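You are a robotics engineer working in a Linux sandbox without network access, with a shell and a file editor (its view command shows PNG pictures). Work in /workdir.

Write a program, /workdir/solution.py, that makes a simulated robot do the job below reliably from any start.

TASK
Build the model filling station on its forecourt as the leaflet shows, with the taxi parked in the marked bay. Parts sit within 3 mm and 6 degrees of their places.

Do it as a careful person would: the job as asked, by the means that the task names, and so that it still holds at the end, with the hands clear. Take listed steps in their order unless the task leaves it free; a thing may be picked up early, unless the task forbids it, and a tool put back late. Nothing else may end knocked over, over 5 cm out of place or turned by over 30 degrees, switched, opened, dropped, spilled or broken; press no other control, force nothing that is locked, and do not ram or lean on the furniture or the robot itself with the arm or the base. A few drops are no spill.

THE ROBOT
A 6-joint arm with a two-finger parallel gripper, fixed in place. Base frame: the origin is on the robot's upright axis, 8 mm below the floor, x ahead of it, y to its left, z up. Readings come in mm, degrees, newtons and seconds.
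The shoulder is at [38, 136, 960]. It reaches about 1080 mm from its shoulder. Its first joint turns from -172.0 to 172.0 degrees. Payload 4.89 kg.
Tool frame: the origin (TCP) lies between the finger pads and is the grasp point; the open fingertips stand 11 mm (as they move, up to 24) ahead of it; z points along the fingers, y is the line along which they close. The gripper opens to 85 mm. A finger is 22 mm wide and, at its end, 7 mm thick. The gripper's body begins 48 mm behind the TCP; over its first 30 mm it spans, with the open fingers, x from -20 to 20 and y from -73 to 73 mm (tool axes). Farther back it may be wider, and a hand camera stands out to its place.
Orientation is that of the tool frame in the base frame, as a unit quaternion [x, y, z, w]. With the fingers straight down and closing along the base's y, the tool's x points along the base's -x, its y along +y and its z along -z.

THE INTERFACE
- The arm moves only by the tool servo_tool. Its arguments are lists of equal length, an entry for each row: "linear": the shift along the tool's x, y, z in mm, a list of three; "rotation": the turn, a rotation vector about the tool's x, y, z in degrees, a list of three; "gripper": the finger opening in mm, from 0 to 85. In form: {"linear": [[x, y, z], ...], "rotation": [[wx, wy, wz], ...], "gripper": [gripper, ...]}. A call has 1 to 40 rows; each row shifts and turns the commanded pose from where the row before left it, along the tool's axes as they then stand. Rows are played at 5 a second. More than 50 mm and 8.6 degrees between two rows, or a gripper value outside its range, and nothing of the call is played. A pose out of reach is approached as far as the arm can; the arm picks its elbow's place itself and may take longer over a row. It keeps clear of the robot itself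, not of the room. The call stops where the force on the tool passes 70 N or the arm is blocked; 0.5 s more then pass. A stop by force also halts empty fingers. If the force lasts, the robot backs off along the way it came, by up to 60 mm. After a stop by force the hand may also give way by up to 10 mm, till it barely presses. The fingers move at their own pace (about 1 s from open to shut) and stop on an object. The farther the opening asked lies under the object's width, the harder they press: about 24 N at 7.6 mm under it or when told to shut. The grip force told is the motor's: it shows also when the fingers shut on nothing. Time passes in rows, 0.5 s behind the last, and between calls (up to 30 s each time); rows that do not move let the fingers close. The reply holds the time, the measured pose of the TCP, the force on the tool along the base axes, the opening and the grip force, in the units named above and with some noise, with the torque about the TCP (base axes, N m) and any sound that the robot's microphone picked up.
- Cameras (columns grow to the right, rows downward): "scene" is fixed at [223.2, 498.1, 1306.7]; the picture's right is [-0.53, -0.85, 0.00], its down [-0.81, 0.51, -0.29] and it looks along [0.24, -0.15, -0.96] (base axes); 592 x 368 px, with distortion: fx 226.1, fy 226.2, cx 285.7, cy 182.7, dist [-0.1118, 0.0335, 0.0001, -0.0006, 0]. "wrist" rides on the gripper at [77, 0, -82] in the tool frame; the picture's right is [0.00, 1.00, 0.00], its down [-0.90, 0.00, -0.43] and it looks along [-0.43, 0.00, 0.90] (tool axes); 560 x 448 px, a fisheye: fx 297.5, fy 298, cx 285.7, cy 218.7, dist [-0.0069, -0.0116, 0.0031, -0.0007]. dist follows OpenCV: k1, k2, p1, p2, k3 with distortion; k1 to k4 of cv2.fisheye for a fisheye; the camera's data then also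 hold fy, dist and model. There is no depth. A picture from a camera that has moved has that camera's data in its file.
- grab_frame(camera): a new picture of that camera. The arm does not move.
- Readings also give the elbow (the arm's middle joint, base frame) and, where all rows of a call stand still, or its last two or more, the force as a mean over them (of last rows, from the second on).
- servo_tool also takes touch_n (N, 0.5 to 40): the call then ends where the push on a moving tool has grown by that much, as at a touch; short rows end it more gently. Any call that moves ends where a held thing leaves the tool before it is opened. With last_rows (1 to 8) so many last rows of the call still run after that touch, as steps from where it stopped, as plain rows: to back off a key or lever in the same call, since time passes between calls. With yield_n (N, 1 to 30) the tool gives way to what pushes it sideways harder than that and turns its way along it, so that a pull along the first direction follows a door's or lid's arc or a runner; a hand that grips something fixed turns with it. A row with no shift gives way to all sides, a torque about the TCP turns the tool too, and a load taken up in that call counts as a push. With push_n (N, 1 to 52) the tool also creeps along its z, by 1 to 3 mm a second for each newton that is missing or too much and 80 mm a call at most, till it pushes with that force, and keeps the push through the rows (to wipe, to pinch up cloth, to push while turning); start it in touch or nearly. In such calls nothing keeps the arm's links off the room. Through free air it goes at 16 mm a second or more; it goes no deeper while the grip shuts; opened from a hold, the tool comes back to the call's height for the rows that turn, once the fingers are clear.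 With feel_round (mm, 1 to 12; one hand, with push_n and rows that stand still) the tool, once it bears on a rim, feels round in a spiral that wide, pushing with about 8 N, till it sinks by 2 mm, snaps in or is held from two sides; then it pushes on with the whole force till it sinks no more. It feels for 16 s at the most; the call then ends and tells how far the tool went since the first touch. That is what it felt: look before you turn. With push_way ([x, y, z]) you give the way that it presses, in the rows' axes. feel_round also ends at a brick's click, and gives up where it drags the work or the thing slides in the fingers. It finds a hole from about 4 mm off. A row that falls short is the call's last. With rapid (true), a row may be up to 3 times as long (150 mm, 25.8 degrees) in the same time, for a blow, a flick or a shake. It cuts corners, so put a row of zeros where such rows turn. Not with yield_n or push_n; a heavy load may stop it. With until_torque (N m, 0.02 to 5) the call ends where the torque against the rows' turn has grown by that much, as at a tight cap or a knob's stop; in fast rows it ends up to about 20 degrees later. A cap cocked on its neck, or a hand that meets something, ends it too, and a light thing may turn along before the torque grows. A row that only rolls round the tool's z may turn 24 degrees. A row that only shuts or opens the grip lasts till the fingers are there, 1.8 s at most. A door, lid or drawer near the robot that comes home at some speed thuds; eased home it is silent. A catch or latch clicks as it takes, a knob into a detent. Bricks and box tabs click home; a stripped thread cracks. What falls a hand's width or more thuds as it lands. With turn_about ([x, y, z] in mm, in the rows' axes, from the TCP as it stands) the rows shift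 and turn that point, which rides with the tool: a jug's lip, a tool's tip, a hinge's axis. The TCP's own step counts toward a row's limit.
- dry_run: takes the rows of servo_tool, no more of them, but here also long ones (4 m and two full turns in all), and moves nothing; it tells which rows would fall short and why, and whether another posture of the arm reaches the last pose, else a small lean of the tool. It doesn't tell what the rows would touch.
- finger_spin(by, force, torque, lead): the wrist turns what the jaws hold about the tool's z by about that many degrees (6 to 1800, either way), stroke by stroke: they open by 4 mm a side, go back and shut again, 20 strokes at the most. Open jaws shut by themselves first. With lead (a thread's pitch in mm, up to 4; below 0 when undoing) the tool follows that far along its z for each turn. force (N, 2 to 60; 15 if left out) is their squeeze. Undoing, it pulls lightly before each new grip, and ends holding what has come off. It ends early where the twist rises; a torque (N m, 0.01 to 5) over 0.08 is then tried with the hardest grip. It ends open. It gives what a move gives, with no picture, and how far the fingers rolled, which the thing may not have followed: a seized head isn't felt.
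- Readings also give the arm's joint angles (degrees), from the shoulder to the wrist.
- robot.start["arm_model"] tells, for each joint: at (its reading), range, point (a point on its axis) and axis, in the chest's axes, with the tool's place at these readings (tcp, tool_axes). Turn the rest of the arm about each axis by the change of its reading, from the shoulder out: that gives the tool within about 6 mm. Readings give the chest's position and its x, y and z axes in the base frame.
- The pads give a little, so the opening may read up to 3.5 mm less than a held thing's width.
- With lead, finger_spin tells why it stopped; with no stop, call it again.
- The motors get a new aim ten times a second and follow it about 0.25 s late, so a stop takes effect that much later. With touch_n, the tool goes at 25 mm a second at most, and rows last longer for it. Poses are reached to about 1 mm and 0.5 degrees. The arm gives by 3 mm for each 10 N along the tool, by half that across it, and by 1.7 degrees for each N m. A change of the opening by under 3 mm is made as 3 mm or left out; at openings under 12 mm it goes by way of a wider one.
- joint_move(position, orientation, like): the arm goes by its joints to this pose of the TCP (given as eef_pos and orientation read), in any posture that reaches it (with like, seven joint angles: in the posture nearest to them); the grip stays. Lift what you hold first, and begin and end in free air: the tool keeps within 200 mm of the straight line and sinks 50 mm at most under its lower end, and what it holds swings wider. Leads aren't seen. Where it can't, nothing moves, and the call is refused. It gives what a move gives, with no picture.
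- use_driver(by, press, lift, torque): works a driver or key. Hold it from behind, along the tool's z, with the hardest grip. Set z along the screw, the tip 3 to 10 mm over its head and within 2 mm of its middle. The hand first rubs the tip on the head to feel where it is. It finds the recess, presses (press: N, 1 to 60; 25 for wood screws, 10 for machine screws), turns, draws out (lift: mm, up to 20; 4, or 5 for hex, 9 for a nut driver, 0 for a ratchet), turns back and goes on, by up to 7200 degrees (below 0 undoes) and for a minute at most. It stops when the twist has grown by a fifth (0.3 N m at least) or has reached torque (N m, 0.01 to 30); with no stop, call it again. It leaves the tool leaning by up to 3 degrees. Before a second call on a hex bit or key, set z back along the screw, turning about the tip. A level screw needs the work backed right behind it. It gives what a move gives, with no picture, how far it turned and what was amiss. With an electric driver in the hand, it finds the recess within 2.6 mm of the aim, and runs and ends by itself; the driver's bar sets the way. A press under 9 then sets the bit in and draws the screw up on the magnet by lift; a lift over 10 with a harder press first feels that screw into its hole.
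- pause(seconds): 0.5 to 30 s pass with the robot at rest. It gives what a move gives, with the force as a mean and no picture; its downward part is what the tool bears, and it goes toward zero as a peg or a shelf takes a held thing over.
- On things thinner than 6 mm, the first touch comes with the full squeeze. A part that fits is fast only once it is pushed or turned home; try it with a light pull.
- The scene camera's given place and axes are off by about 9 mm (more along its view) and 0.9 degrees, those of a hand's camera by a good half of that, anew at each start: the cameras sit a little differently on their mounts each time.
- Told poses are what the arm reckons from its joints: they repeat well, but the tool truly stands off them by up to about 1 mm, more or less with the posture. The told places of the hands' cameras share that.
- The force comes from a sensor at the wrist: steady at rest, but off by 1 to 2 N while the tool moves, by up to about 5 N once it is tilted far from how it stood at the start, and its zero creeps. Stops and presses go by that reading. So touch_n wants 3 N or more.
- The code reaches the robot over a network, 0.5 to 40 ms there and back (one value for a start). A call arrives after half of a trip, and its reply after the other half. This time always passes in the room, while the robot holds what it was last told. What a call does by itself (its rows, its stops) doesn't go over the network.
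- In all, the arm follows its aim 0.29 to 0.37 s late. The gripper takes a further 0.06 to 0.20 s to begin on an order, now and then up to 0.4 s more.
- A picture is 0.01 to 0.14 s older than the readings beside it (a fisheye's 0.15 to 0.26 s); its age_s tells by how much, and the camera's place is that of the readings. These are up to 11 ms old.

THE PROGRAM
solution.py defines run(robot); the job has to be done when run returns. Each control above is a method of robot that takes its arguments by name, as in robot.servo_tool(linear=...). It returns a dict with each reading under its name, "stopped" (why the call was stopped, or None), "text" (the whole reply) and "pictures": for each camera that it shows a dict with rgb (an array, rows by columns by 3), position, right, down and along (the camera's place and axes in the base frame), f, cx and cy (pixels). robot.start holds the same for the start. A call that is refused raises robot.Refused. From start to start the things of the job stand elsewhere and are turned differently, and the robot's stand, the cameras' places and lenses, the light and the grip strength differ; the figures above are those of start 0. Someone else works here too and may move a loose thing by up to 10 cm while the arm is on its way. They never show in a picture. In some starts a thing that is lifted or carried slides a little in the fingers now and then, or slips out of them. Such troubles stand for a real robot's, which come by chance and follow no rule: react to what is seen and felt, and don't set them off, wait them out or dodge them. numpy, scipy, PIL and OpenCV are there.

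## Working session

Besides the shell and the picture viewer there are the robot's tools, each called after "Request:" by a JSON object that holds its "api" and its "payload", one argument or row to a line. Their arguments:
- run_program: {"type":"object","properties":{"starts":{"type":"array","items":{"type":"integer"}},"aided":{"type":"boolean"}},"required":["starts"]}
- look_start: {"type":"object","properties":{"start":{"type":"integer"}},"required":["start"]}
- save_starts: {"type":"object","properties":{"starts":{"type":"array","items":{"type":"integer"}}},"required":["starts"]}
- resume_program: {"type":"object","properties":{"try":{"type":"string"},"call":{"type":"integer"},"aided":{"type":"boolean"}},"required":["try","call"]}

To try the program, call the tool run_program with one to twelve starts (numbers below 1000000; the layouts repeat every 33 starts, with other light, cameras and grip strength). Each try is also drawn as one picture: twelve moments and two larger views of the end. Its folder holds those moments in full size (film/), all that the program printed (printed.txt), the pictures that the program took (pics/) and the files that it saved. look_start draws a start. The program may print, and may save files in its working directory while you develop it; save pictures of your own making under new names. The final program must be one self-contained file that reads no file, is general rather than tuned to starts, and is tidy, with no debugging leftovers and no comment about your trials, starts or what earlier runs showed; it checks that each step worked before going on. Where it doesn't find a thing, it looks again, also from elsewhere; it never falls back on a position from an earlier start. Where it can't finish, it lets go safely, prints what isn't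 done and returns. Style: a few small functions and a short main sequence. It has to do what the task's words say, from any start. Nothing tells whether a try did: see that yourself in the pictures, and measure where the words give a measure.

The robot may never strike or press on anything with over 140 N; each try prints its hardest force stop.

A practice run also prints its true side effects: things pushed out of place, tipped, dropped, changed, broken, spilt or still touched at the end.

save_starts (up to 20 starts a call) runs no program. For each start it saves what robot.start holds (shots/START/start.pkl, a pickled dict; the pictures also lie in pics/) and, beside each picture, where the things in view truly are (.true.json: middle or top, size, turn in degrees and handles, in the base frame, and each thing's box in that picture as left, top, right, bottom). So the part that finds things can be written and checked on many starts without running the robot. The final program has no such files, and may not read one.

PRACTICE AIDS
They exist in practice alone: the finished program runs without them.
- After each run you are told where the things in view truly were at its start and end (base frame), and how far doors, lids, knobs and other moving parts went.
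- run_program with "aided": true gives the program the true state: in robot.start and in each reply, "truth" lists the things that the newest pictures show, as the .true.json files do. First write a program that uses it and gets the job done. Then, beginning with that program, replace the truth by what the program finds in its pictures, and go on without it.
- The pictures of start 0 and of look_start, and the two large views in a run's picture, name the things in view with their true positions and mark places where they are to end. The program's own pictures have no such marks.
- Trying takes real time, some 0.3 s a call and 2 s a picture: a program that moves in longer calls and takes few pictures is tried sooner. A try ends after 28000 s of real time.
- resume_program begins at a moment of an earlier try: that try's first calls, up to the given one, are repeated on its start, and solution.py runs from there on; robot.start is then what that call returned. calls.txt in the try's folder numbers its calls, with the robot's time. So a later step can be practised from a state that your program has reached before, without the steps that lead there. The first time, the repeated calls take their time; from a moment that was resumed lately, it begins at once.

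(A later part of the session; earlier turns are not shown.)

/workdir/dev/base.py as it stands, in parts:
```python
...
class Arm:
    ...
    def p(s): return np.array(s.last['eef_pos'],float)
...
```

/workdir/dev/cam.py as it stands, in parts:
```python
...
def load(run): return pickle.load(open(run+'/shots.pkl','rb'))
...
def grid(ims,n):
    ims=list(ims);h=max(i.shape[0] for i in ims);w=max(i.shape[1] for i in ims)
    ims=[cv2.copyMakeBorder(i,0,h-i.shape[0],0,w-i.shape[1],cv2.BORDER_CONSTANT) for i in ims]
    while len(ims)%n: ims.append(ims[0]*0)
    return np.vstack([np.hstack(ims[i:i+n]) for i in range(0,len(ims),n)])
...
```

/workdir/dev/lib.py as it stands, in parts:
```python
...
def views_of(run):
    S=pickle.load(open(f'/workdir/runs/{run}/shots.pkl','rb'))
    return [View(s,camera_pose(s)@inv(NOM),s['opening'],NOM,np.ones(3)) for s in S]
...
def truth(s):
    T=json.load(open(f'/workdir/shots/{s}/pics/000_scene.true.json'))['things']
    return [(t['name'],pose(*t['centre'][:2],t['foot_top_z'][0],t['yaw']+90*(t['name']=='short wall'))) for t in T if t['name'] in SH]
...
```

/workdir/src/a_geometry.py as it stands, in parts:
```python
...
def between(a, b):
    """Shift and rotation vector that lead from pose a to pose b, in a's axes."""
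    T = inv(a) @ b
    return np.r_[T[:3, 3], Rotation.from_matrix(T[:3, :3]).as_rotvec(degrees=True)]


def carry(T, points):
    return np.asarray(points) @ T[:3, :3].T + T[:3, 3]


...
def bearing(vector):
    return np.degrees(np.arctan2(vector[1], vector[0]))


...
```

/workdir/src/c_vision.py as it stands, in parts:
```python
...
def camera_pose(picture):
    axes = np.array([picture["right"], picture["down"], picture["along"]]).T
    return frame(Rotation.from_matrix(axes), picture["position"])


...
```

```bash
cd /workdir && cat dev/cam.py | head -60; cat solution.py | tail -20; cat shots/0/pics/000_scene.true.json | head -c 5000; ls runs/007_start1 runs/007_start1/pics | head -50
```

```text
import numpy as np, cv2, pickle
def axes(p):
    R=np.array([p['right'],p['down'],p['along']],float).T
    u,_,v=np.linalg.svd(R); return u@v
def proj(p,X):
    X=np.asarray(X,float); q=(X-p['position'])@axes(p)
    r=np.hypot(q[...,0],q[...,1])+1e-9; th=np.arctan2(r,q[...,2]); k=p['dist']
    td=th*(1+k[0]*th**2+k[1]*th**4+k[2]*th**6+k[3]*th**8)
    return np.stack([p['f']*td*q[...,0]/r+p['cx'],p['fy']*td*q[...,1]/r+p['cy']],-1)
def ray(p,uv,flip=False):
    uv=np.array(uv,float)
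    if flip: uv=np.array([559,447])-uv
    x=(uv[...,0]-p['cx'])/p['f']; y=(uv[...,1]-p['cy'])/p['fy']; td=np.hypot(x,y)+1e-12; th=td.copy() if hasattr(td,'copy') else td; k=p['dist']
    for _ in range(10): th=td/(1+k[0]*th**2+k[1]*th**4+k[2]*th**6+k[3]*th**8)
    return np.stack([np.sin(th)*x/td,np.sin(th)*y/td,np.cos(th)],-1)@axes(p).T
def tri(obs,flip=True):
    A=np.zeros((3,3));b=np.zeros(3)
    for p,uv in obs:
        d=ray(p,uv,flip);M=np.eye(3)-np.outer(d,d);A+=M;b+=M@p['position']
    return np.linalg.solve(A,b)
def ortho(p,o,ex,ey,w,h,res):
    u=(np.arange(int(w/res))+.5)*res-w/2; v=(np.arange(int(h/res))+.5)*res-h/2
    X=np.asarray(o)+u[None,:,None]*np.asarray(ex)-v[:,None,None]*np.asarray(ey)
    m=proj(p,X).astype(np.float32)
    return cv2.remap(np.ascontiguousarray(p['rgb'][:,:,::-1]),m[...,0],m[...,1],cv2.INTER_CUBIC)
def load(run): return pickle.load(open(run+'/shots.pkl','rb'))
def Rz(a):
    a=np.radians(a); return np.array([[np.cos(a),-np.sin(a),0],[np.sin(a),np.cos(a),0],[0,0,1]])
def grid(ims,n):
    ims=list(ims);h=max(i.shape[0] for i in ims);w=max(i.shape[1] for i in ims)
    ims=[cv2.copyMakeBorder(i,0,h-i.shape[0],0,w-i.shape[1],cv2.BORDER_CONSTANT) for i in ims]
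    while len(ims)%n: ims.append(ims[0]*0)
    return np.vstack([np.hstack(ims[i:i+n]) for i in range(0,len(ims),n)])
def load0(run='../runs/005_start0',x=(-5.653,0.708,-0.464,0.49,-0.326,-0.306)):
    from scipy.spatial.transform import Rotation as Rot
    S=load(run)
    for s in S:
        R=axes(s); s['position']=s['position']+R@np.array(x[:3]); R=R@Rot.from_rotvec(x[3:],degrees=True).as_matrix()
        s['right'],s['down'],s['along']=R.T
    return S
        s.go(c-R@CAM_P,R); s.last=s.r.pause(seconds=0.6)
        return s.snap()
    def snap(s,cam='wrist'):
        r=s.r.grab_frame(camera=cam)
        p=dict(r['pictures'][cam]); p['tcp']=s.p; p['toolR']=s.R; p['truth']=r.get('truth'); p['opening']=s.last['opening']
        s.shots.append(p); return p
    def save(s): pickle.dump(s.shots,open('shots.pkl','wb'))
def run(robot):
    a=Arm(robot)
    T=[t for t in robot.start['truth'] if t['name']=='model forecourt'][0]
    F=np.array(T['centre'])-[0,0,35]; yaw=T['yaw']
    Rf=Rot.from_euler('z',yaw,degrees=True).as_matrix()
    W=lambda x,y,z: F+Rf@np.array([x,y,z])
    Y=yaw+90
    for t,d,y,p in [((0,-40,14),400,0,30),((0,-20,14),260,0,25),((0,-40,14),250,75,28),((0,-20,14),240,0,55),((0,-40,14),250,-75,28),((20,-30,14),200,0,25),
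        ((320,-190,0),330,0,28),((320,-40,0),330,-15,38),((-320,-170,0),330,10,28),((-320,30,0),330,20,42)]:
        a.look(W(*t),d,Y+y,p)
    a.look(W(0,170,90),260,Y,65)
    a.shots[0]['truth0']=robot.start['truth']
    a.save()
{"time_s": 0.0, "things": [{"name": "model forecourt", "centre": [590.0, 554.0, 783.0], "size": [300.0, 200.0, 70.0], "yaw": -43.0, "tilt": 0, "foot_top_z": [748.0, 818.0], "box": [146, 84, 248, 206]}, {"name": "shop counter", "centre": [774.0, 175.0, 767.0], "size": [40.0, 14.0, 31.0], "yaw": 165.0, "tilt": 0, "foot_top_z": [752.0, 783.0], "box": [279, 36, 287, 51]}, {"name": "long wall", "centre": [739.0, 358.0, 783.0], "size": [89.0, 5.0, 62.0], "yaw": -45.0, "tilt": 0, "foot_top_z": [752.0, 814.0], "box": [227, 50, 243, 89]}, {"name": "window wall", "centre": [696.0, 316.0, 783.0], "size": [89.0, 5.0, 62.0], "yaw": -45.0, "tilt": 0, "foot_top_z": [752.0, 814.0], "box": [248, 54, 262, 92]}, {"name": "short wall", "centre": [618.0, 281.0, 783.0], "size": [5.0, 55.0, 62.0], "yaw": -45.0, "tilt": 0, "foot_top_z": [752.0, 814.0], "box": [269, 76, 289, 95]}, {"name": "short wall", "centre": [660.0, 238.0, 783.0], "size": [5.0, 55.0, 62.0], "yaw": -45.0, "tilt": 0, "foot_top_z": [752.0, 814.0], "box": [274, 59, 294, 80]}, {"name": "shop roof", "centre": [807.0, 246.0, 767.0], "size": [120.0, 86.0, 30.0], "yaw": -45.0, "tilt": 0, "foot_top_z": [752.0, 782.0], "box": [240, 32, 276, 63]}, {"name": "pump island", "centre": [309.0, 643.0, 760.0], "size": [128.0, 30.0, 16.0], "yaw": -49.0, "tilt": 0, "foot_top_z": [752.0, 768.0], "box": [199, 228, 230, 283]}, {"name": "green pump", "centre": [263.0, 562.0, 777.0], "size": [20.0, 14.0, 50.0], "yaw": -33.0, "tilt": 0, "foot_top_z": [752.0, 802.0], "box": [249, 250, 259, 260]}, {"name": "yellow pump", "centre":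 [206.0, 619.0, 777.0], "size": [20.0, 14.0, 50.0], "yaw": -53.0, "tilt": 0, "foot_top_z": [752.0, 802.0], "box": [238, 284, 250, 297]}, {"name": "canopy column", "centre": [211.0, 736.0, 792.0], "size": [20.0, 20.0, 80.0], "yaw": -45.0, "tilt": 0, "foot_top_z": [752.0, 832.0], "box": [183, 309, 205, 328]}, {"name": "canopy column", "centre": [150.0, 676.0, 792.0], "size": [20.0, 20.0, 80.0], "yaw": -45.0, "tilt": 0, "foot_top_z": [752.0, 832.0], "box": [224, 320, 241, 341]}, {"name": "forecourt canopy", "centre": [366.0, 704.0, 765.0], "size": [136.0, 60.0, 26.0], "yaw": -42.0, "tilt": 0, "foot_top_z": [752.0, 778.0], "box": [163, 217, 202, 278]}, {"name": "pole sign", "centre": [439.0, 759.0, 795.0], "size": [34.0, 20.0, 94.0], "yaw": 106.0, "tilt": 0, "foot_top_z": [748.0, 842.0], "box": [125, 223, 160, 239]}, {"name": "model taxi", "centre": [676.0, 134.0, 769.0], "size": [105.0, 40.0, 35.0], "yaw": -51.0, "tilt": 0, "foot_top_z": [752.0, 787.0], "box": [299, 44, 321, 73]}, {"name": "blue parts tray", "centre": [710.0, 231.0, 755.0], "size": [270.0, 290.0, 14.0], "yaw": -45.0, "tilt": 0, "foot_top_z": [748.0, 762.0], "box": [220, 28, 333, 111]}]}runs/007_start1:
calls.txt
film
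film.png
pics
printed.txt
shots.pkl
solution.py

runs/007_start1/pics:
000_scene.json
000_scene.png
000_wrist.json
000_wrist.png
003_wrist.json
003_wrist.png
007_wrist.json
007_wrist.png
010_wrist.json
010_wrist.png
014_wrist.json
014_wrist.png
017_wrist.json
017_wrist.png
021_wrist.json
021_wrist.png
024_wrist.json
024_wrist.png
028_wrist.json
028_wrist.png
032_wrist.json
032_wrist.png
035_wrist.json
035_wrist.png
039_wrist.json
039_wrist.png
```

```bash
cd /workdir/dev && cat > v1.py <<'E'
from lib import *
V=views_of('007_start5')
cv2.imwrite('m.png',grid([np.ascontiguousarray(V[i].picture['rgb'][::-1,::-1,::-1]) for i in (0,5,6,7,8,9)],3))
E
python3 v1.py
```

```text
(no output)
```

View /workdir/dev/m.png

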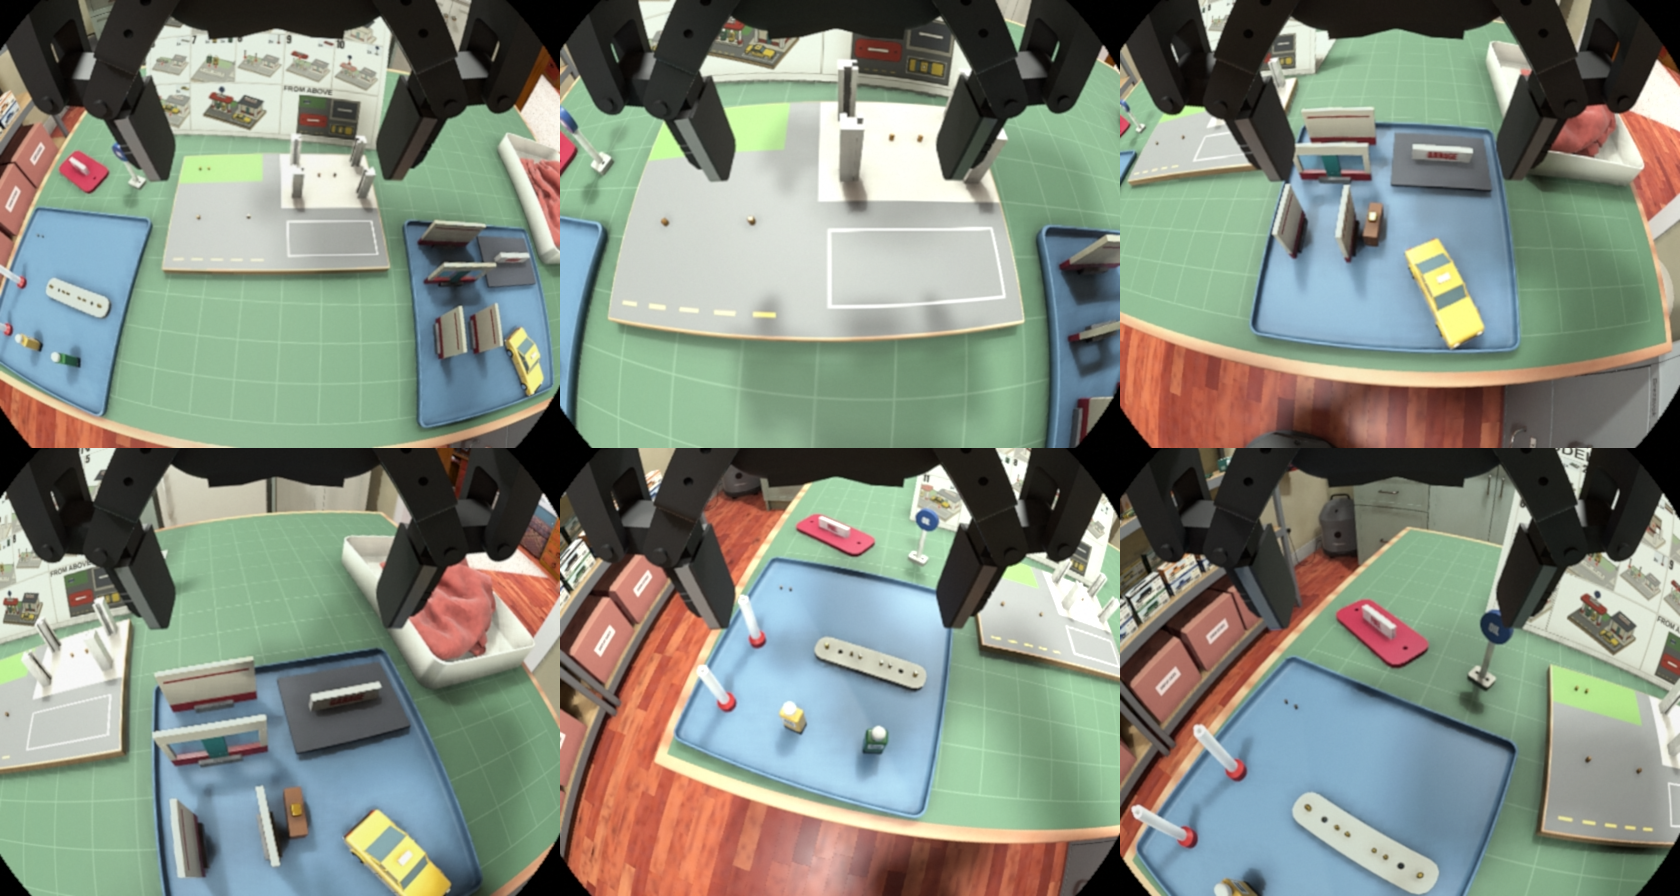

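```bash
cd /workdir && cat dev/e4.py; head -c 5000 runs/006_start11/printed.txt; echo ------; grep -l dry runs/*/solution.py; cat dev/e2.py; head -c 1500 runs/004_start0/printed.txt
```

```text
def run(robot):
    a=Arm(robot)
    T=[t for t in robot.start['truth'] if t['name']=='model forecourt'][0]
    F=np.array(T['centre'])-[0,0,35]; yaw=T['yaw']
    Rf=Rot.from_euler('z',yaw,degrees=True).as_matrix()
    W=lambda x,y,z: F+Rf@np.array([x,y,z])
    a.go(W(0,-150,200),down(yaw+90))
    for i in range(3):
        a.last=robot.pause(seconds=.5); print('pause',np.round(a.p-W(0,-150,200),2),a.last['orientation'])
    p0=a.p;R0=a.R
    for l,w in [([0,0,0],[0,0,0]),([0,0,0],[0,0,0]),([.3,0,0],[0,0,0]),([.3,0,0],[0,0,0]),([.3,0,0],[0,0,0]),([-.3,0,0],[0,0,0]),([-.3,0,0],[0,0,0]),([-.3,0,0],[0,0,0]),([0,.3,0],[0,0,0]),([0,.3,0],[0,0,0]),([0,-.3,0],[0,0,0]),([0,-.3,0],[0,0,0]),([0,0,0],[0,0,.3]),([0,0,0],[0,0,.3]),([0,0,0],[0,0,-.3]),([0,0,0],[0,0,-.3]),([0,0,10],[0,0,0]),([0,0,10],[0,0,0]),([0,0,-20],[0,0,0])]:
        a.last=robot.servo_tool(linear=[l,[0,0,0]],rotation=[w,[0,0,0]],gripper=[85,85])
        print(l,w,np.round(R0.T@(a.p-p0),1),np.round(Rot.from_matrix(R0.T@a.R).as_rotvec(degrees=True),1))
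    R=Rot.from_euler('z',yaw+90,degrees=True).as_matrix()@Rot.from_euler('y',-15,degrees=True).as_matrix()@np.diag([-1.,1,-1])
    a.go(W(30.5,12,120),R,g=45)
    a.go(W(30.5,12,68),R,step=15)
    a.go(a.p,R,g=0); print(a.last['opening'],a.last['finger_force'],a.last['contact_force'])
    for i in range(1,5):
        a.go(W(30.5,12-20*i,68),R,step=5,touch_n=15); print(a.last['contact_force'],a.last['torque'])
        if a.last['stopped']: break
    a.go(a.p,R,g=45)
    a.go(a.p+[0,0,120],R)
    a.snap()
pause [-0.29 -0.28 -0.7 ] [-0.342, 0.94, -0.001, -0.001]
pause [-0.29 -0.28 -0.7 ] [-0.342, 0.94, -0.001, -0.001]
pause [-0.29 -0.28 -0.7 ] [-0.342, 0.94, -0.001, -0.001]
[0, 0, 0] [0, 0, 0] [0. 0. 0.] [0. 0. 0.]
[0, 0, 0] [0, 0, 0] [0. 0. 0.] [0. 0. 0.]
[0.3, 0, 0] [0, 0, 0] [0. 0. 0.] [0. 0. 0.]
[0.3, 0, 0] [0, 0, 0] [0. 0. 0.] [0. 0. 0.]
[0.3, 0, 0] [0, 0, 0] [ 1.3 -0.   0.2] [0. 0. 0.]
[-0.3, 0, 0] [0, 0, 0] [ 0.4  0.  -0.1] [0. 0. 0.]
[-0.3, 0, 0] [0, 0, 0] [ 0.3 -0.  -0.1] [0. 0. 0.]
[-0.3, 0, 0] [0, 0, 0] [ 0.4  0.  -0.1] [0. 0. 0.]
[0, 0.3, 0] [0, 0, 0] [ 0.3 -0.  -0.1] [0. 0. 0.]
[0, 0.3, 0] [0, 0, 0] [-0.5  0.8  0.3] [0. 0. 0.]
[0, -0.3, 0] [0, 0, 0] [-0.5  0.8  0.3] [0. 0. 0.]
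[0, -0.3, 0] [0, 0, 0] [0.3 0.1 0.1] [0. 0. 0.]
[0, 0, 0] [0, 0, 0.3] [0.3 0.1 0.1] [0. 0. 0.]
[0, 0, 0] [0, 0, 0.3] [0.3 0.1 0.1] [-0.   0.   0.5]
[0, 0, 0] [0, 0, -0.3] [0.3 0.1 0.1] [-0.   0.   0.5]
[0, 0, 0] [0, 0, -0.3] [0.3 0.1 0.1] [0. 0. 0.]
[0, 0, 10] [0, 0, 0] [-0.   0.  10.1] [0. 0. 0.]
[0, 0, 10] [0, 0, 0] [ 0.  -0.1 20.1] [0. 0. 0.]
[0, 0, -20] [0, 0, 0] [ 0.1 -0.   0.2] [0. 0. 0.]
14.1 41.8 [-0.9, 1.7, 0.9]
[1.1, 3.0, 0.5] [-0.04, -0.05, -0.16]
[-0.5, 1.5, -0.1] [-0.27, -0.08, -0.08]
[0.3, 0.2, 0.4] [-0.07, -0.03, 0.02]
[0.1, 1.1, 0.1] [-0.17, -0.06, -0.07]
------
def run(robot):
    a=Arm(robot)
    F=np.array([590,554,748.]); yaw=-43
    Rf=Rot.from_euler('z',yaw,degrees=True).as_matrix()
    W=lambda x,y,z: F+Rf@np.array([x,y,z])
    a.go(W(0,-150,300),down(yaw+90))
    bl=np.array([-190,137,3.]);br=np.array([230,158,3.]);tl=np.array([-197,275,268.])
    for v in (0.73,0.45,0.17):
        for u in (0.1,0.3,0.5,0.7,0.9):
            a.look(W(*(bl+u*(br-bl)+v*(tl-bl))),150,yaw+93,60 if v>0.2 else 50)
    a.go(W(0,-100,200),down(yaw+90))
    a.save()
go [ 487.7  444.3 1048. ] err [ 0.1  0.  -0.5] [-0.11 -0.05 -0.33] [33.6, 16.1, 0.0, 85.5, 101.7, 90.1, -13.2] 2.1 [-0.2, 0.1, -0.5]
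go [628.7 818.5 995.6] err [-2.53  0.8   0.63] [ 0.13 -0.25  0.25] [47.2, 62.0, 0.0, 30.8, 127.1, 88.2, -2.6] 5.0 [-2.1, 0.5, 1.2]
go [693.  764.3 995.6] err [ 0.17 -0.19  0.53] [-0.05 -0.12 -0.18] [41.4, 60.9, 0.0, 33.1, 128.1, 85.2, -6.9] 7.5 [-2.6, 1.4, 1.4]
go [757.3 710.1 995.6] err [-0.03 -0.27 -0.07] [-0.05 -0.12 -0.18] [35.8, 61.5, 0.0, 31.7, 126.9, 82.1, -11.6] 9.9 [-2.2, 0.4, 1.1]
go [821.6 655.9 995.6] err [ 0.37  0.35 -0.07] [0.27 0.35 0.3 ] [30.3, 64.5, 0.0, 26.1, 123.8, 78.6, -16.6] 12.4 [-1.8, 0.3, 0.3]
go [885.9 601.6 995.6] err [-0.12 -0.84  0.03] [-0.1  -0.02 -0.17] [25.3, 72.7, 0.0, 9.1, 113.8, 76.4, -20.6] 14.9 [-2.0, 1.1, 0.8]
go [603.8 788.9 921.4] err [-0.31 -0.3   0.13] [0.11 0.13 0.31] [46.9, 57.1, 0.0, 51.8, 143.5, 88.2, -2.8] 18.6 [-1.4, -0.3, 1.1]
go [668.1 734.7 921.4] err [-0.21  0.01  0.13] [-0.28  0.05 -0.22] [41.1, 56.3, 0.0, 53.3, 143.9, 85.2, -7.1] 21.2 [-2.4, 1.3, 0.8]
go [732.4 680.5 921.4] err [-1.01 -0.07  0.33] [ 0.47 -0.03 -0.07] [35.1, 56.6, 0.0, 52.6, 142.6, 81.2, -12.3] 23.7 [-1.6, 0.4, 1.5]
go [796.7 626.3 921.4] err [ 0.19 -0.26 -0.27] [-0.2  -0.07 -0.14] [29.5, 58.5, 0.0, 48.7, 140.0, 78.7, -16.9] 26.1 [-1.7, 0.6, 0.4]
go [861.  572.  921.4] err [ 0.29 -0.24  0.33] [ 0.04 -0.05  0.28] [24.2, 62.0, 0.0, 41.3, 135.1, 75.7, -22.0] 28.6 [-1.1, 0.1, 1.1]
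go [584.8 766.3 849.9] err [ 0.31  0.56 -0.26] [-0
```

```bash
cd /workdir && python3 -c "
import pickle
s=pickle.load(open('shots/0/start.pkl','rb'));print(s['arm_model']); print([k for k in s])
s=pickle.load(open('shots/7/start.pkl','rb'));print(s['arm_model'])
"; cd dev; cat > v2.py <<'E'
from lib import *
for s in range(16):
    T=truth(s); c=T[0][1]; J=np.array([60,0])
    d=lambda p: round(norm(p[:2]-J))
    print(s,'J1',carry(inv(c),[60,0,960]).round(),'back',d(carry(c,[78,79,0])),'sign',d(carry(c,[-110,68,0])),'|',' '.join(f"{n.split()[-1][:4]}({carry(inv(c),P[:3,3])[0]:.0f},{carry(inv(c),P[:3,3])[1]:.0f},{between(c,P)[5]:.0f}°,{d(P[:3,3])})" for n,P in T if n.split()[-1] in('counter','roof','canopy','sign','taxi','island')))
E
python3 v2.py
```

```text
{'at': [9.36, -14.21, 0.0, 117.84, 103.6, 90.01, 9.29], 'range': [[-170.0, 170.0], [-95.0, 112.0], [0.0, 0.0], [2.0, 164.0], [-66.0, 273.0], [-170.0, 170.0], [-175.0, 175.0]], 'point': [[60.0, 0.0, 0.0], [37.6, 136.2, 0.0], [37.6, 136.2, 0.0], [-44.1, -10.0, 412.0], [331.8, 51.9, 319.6], [311.2, 177.2, 319.6], [409.8, 193.4, 219.5]], 'axis': [[0.0, 0.0, 1.0], [-0.1626, 0.9867, 0.0], [0.0, 0.0, 0.0], [-0.1626, 0.9867, 0.0], [0.1626, -0.9867, 0.0], [-0.9867, -0.1626, 0.0007], [-0.0007, -0.0002, -1.0]], 'slides': [False, False, False, False, False, False, False], 'tcp': [409.7, 193.4, 77.5], 'tool_axes': [[-1.0, -0.0011, 0.0007], [-0.0011, 1.0, -0.0002], [-0.0007, -0.0002, -1.0]]}
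['stopped', 'text', 't', 'eef_pos', 'orientation', 'contact_force', 'torque', 'opening', 'finger_force', 'joint angles', 'elbow', 'chest position', 'chest axes', 'pictures', 'arm_model']
{'at': [83.74, 5.13, 0.0, 100.75, 105.78, 90.02, 83.66], 'range': [[-170.0, 170.0], [-95.0, 112.0], [0.0, 0.0], [2.0, 164.0], [-66.0, 273.0], [-170.0, 170.0], [-175.0, 175.0]], 'point': [[60.0, 0.0, 0.0], [-77.2, 15.0, 0.0], [-77.2, 15.0, 0.0], [57.2, 38.6, 423.3], [98.3, 413.4, 316.0], [-28.0, 427.2, 316.0], [-17.0, 526.4, 215.8]], 'axis': [[0.0, 0.0, 1.0], [-0.994, 0.109, 0.0], [0.0, 0.0, 0.0], [-0.994, 0.109, 0.0], [0.994, -0.109, 0.0], [-0.109, -0.994, 0.0017], [0.0002, -0.0018, -1.0]], 'slides': [False, False, False, False, False, False, False], 'tcp': [-17.0, 526.2, 73.8], 'tool_axes': [[-1.0, -0.0015, -0.0002], [-0.0015, 1.0, -0.0018], [0.0002, -0.0018, -1.0]]}
0 J1 [ -10. -767.  212.] back 850 sign 841 | coun(393,-152,-152°,735) roof(369,-77,-2°,786) isla(-266,-127,-6°,690) cano(-266,-43,1°,768) sign(-250,47,149°,848) taxi(349,-249,-8°,630)
1 J1 [ 161. -788.  214.] back 871 sign 897 | coun(316,-174,-170°,633) roof(361,-86,-0°,730) isla(-272,-148,-4°,772) cano(-274,-65,3°,843) sign(-366,84,111°,1018) taxi(348,-257,-6°,562)
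2 J1 [  33. -809.  212.] back 889 sign 889 | coun(334,-186,11°,692) roof(377,-75,0°,810) isla(-260,-137,-5°,733) cano(-242,64,3°,916) sign(-354,38,-120°,931) taxi(364,-247,-6°,653)
3 J1 [  51. -834.  227.] back 913 sign 916 | coun(393,-177,-102°,741) roof(368,-76,0°,822) isla(-276,-160,-6°,749) cano(-310,95,-24°,997) sign(-379,-119,71°,834) taxi(355,-248,-6°,660)
4 J1 [  23. -786.  229.] back 867 sign 864 | coun(324,-187,118°,670) roof(368,-110,-3°,759) isla(-277,-150,1°,703) cano(-287,-68,8°,782) sign(-314,4,101°,858) taxi(378,-231,83°,659)
5 J1 [  19. -777.  226.] back 858 sign 855 | coun(297,-191,82°,649) roof(376,-98,-3°,767) isla(-285,-147,-11°,699) cano(-368,97,-31°,956) sign(-231,58,-26°,871) taxi(365,-264,-67°,619)
6 J1 [  49. -830.  215.] back 909 sign 912 | coun(295,-182,83°,693) roof(368,-75,-3°,820) isla(-268,-132,-4°,766) cano(-271,-49,3°,843) sign(-312,84,-9°,983) taxi(348,-246,-9°,656)
7 J1 [ 120. -875.  220.] back 955 sign 971 | coun(321,-174,-116°,729) roof(365,-85,-0°,827) isla(-266,-148,-4°,823) cano(-268,-65,3°,899) sign(-285,54,104°,1014) taxi(353,-257,-6°,661)
8 J1 [ 109. -842.  218.] back 921 sign 936 | coun(297,-214,-4°,655) roof(376,-44,2°,841) isla(-274,-153,-1°,788) cano(-281,-70,6°,864) sign(-370,1,-53°,969) taxi(406,-212,-92°,696)
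9 J1 [-140. -790.  223.] back 895 sign 858 | coun(358,-289,-150°,706) roof(367,-105,-6°,852) isla(-287,-134,-9°,672) cano(-272,63,12°,863) sign(-315,-45,-166°,765) taxi(264,-280,-7°,650)
10 J1 [ 211. -851.  218.] back 940 sign 974 | coun(394,-143,10°,732) roof(385,-55,2°,815) isla(-274,-166,-3°,840) cano(-278,-83,4°,911) sign(-427,-63,44°,1014) taxi(377,-228,-4°,645)
11 J1 [  16. -897.  226.] back 978 sign 973 | coun(410,-164,134°,833) roof(377,-63,1°,909) isla(-258,-152,-2°,794) cano(-340,83,170°,1043) sign(-219,27,150°,954) taxi(308,-253,7°,707)
12 J1 [  41. -875.  221.] back 955 sign 955 | coun(311,-157,-91°,767) roof(395,-125,-98°,829) isla(-277,-169,-6°,774) cano(-246,62,179°,980) sign(-418,56,-42°,1037) taxi(375,-247,-161°,712)
13 J1 [  82. -827.  217.] back 906 sign 915 | coun(357,-154,-66°,727) roof(366,-76,-1°,802) isla(-268,-140,-5°,772) cano(-355,100,-180°,1024) sign(-422,-15,-90°,956) taxi(350,-249,-7°,637)
14 J1 [  24. -883.  228.] back 964 sign 960 | coun(342,-314,153°,652) roof(228,-94,90°,815) isla(-265,-149,-4°,789) cano(-268,-66,3°,868) sign(-355,27,34°,986) taxi(400,-107,84°,862)
15 J1 [  51. -875.  222.] back 955 sign 957 | coun(356,-174,-142°,765) roof(380,-69,1°,871) isla(-274,-147,-3°,798) cano(-279,-65,4°,875) sign(-297,91,-128°,1027) taxi(371,-242,-5°,710)
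```

```bash
cd /workdir/dev && df -h /workdir | tail -1 && cat > t8.py <<'E'
from lib import *
def mat_centre(picture):
    r, g, b = np.log(cv2.blur(picture["rgb"], (5, 5)) + 20.0).transpose(2, 0, 1)
    green = np.uint8((g - r > 0.1) & (g - b > 0.0))
    n,labels,stats,_=cv2.connectedComponentsWithStats(green)
    rows, columns = np.nonzero(cv2.erode(green,np.ones((5,5))))
    rays = np.c_[(columns - picture["cx"]) / picture["f"], (rows - picture["cy"]) / picture["f"], np.ones(len(rows))] @ camera_pose(picture)[:3, :3].T
    return np.median(picture["position"] + rays * ((740 - picture["position"][2]) / rays[:, 2:]), axis=0),len(rows)
for s in range(16):
    st=pickle.load(open(f'../shots/{s}/start.pkl','rb')); c=truth(s)[0][1]
    m,n=mat_centre(st['pictures']['scene']); print(s,carry(inv(c),m).round(),n, round(bearing(m-[60,0,0])),round(bearing(c[:3,3]-[60,0,0])))
p=st['pictures']['wrist']; print({k:v for k,v in p.items() if k!='rgb'})
E
python3 t8.py; head -20 ../runs/007_start1/calls.txt
```

```text
/dev/vda        252G  1.7G   80G   2% /
0 [-96.  -4.  -8.] 36451 53 46
1 [ 90. -75.  -6.] 31405 47 53
2 [  57. -105.   -8.] 22575 45 49
3 [ -34. -106.    7.] 33695 46 42
4 [248. -34.   9.] 8994 24 43
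5 [284. -13.   6.] 7168 24 44
6 [  65. -126.   -5.] 27148 49 53
7 [ 46. -93.   0.] 25494 47 50
8 [316.  45.  -2.] 8067 34 54
9 [-154.  -19.    3.] 28861 47 36
10 [172. -45.  -2.] 29205 40 51
11 [346. -31.   6.] 14892 19 41
12 [227. -77.   1.] 7522 31 47
13 [259.  13.  -3.] 21554 34 52
14 [256.  50.   8.] 10115 32 48
15 [338. 115.   2.] 4687 29 48
{'position': array([ 517.9,   66.6, 1081.3]), 'right': array([-0.,  1.,  0.]), 'down': array([0.9 , 0.  , 0.43]), 'along': array([ 0.43,  0.  , -0.9 ]), 'f': 297.5, 'cx': 285.7, 'cy': 218.7, 'fy': 298.0, 'dist': array([-0.01, -0.01,  0.  , -0.  ]), 'model': 'fisheye', 'age_s': 0.211}
1 2.1 s servo_tool
2 3.2 s pause
3 3.2 s grab_frame
4 4.8 s servo_tool
5 5.9 s pause
6 5.9 s grab_frame
7 8.6 s servo_tool
8 9.7 s pause
9 9.8 s grab_frame
10 12.5 s servo_tool
11 13.6 s pause
12 13.6 s grab_frame
13 16.3 s servo_tool
14 17.4 s pause
15 17.5 s grab_frame
16 20.2 s servo_tool
17 21.3 s pause
18 21.3 s grab_frame
19 24.0 s servo_tool
20 25.1 s pause
```

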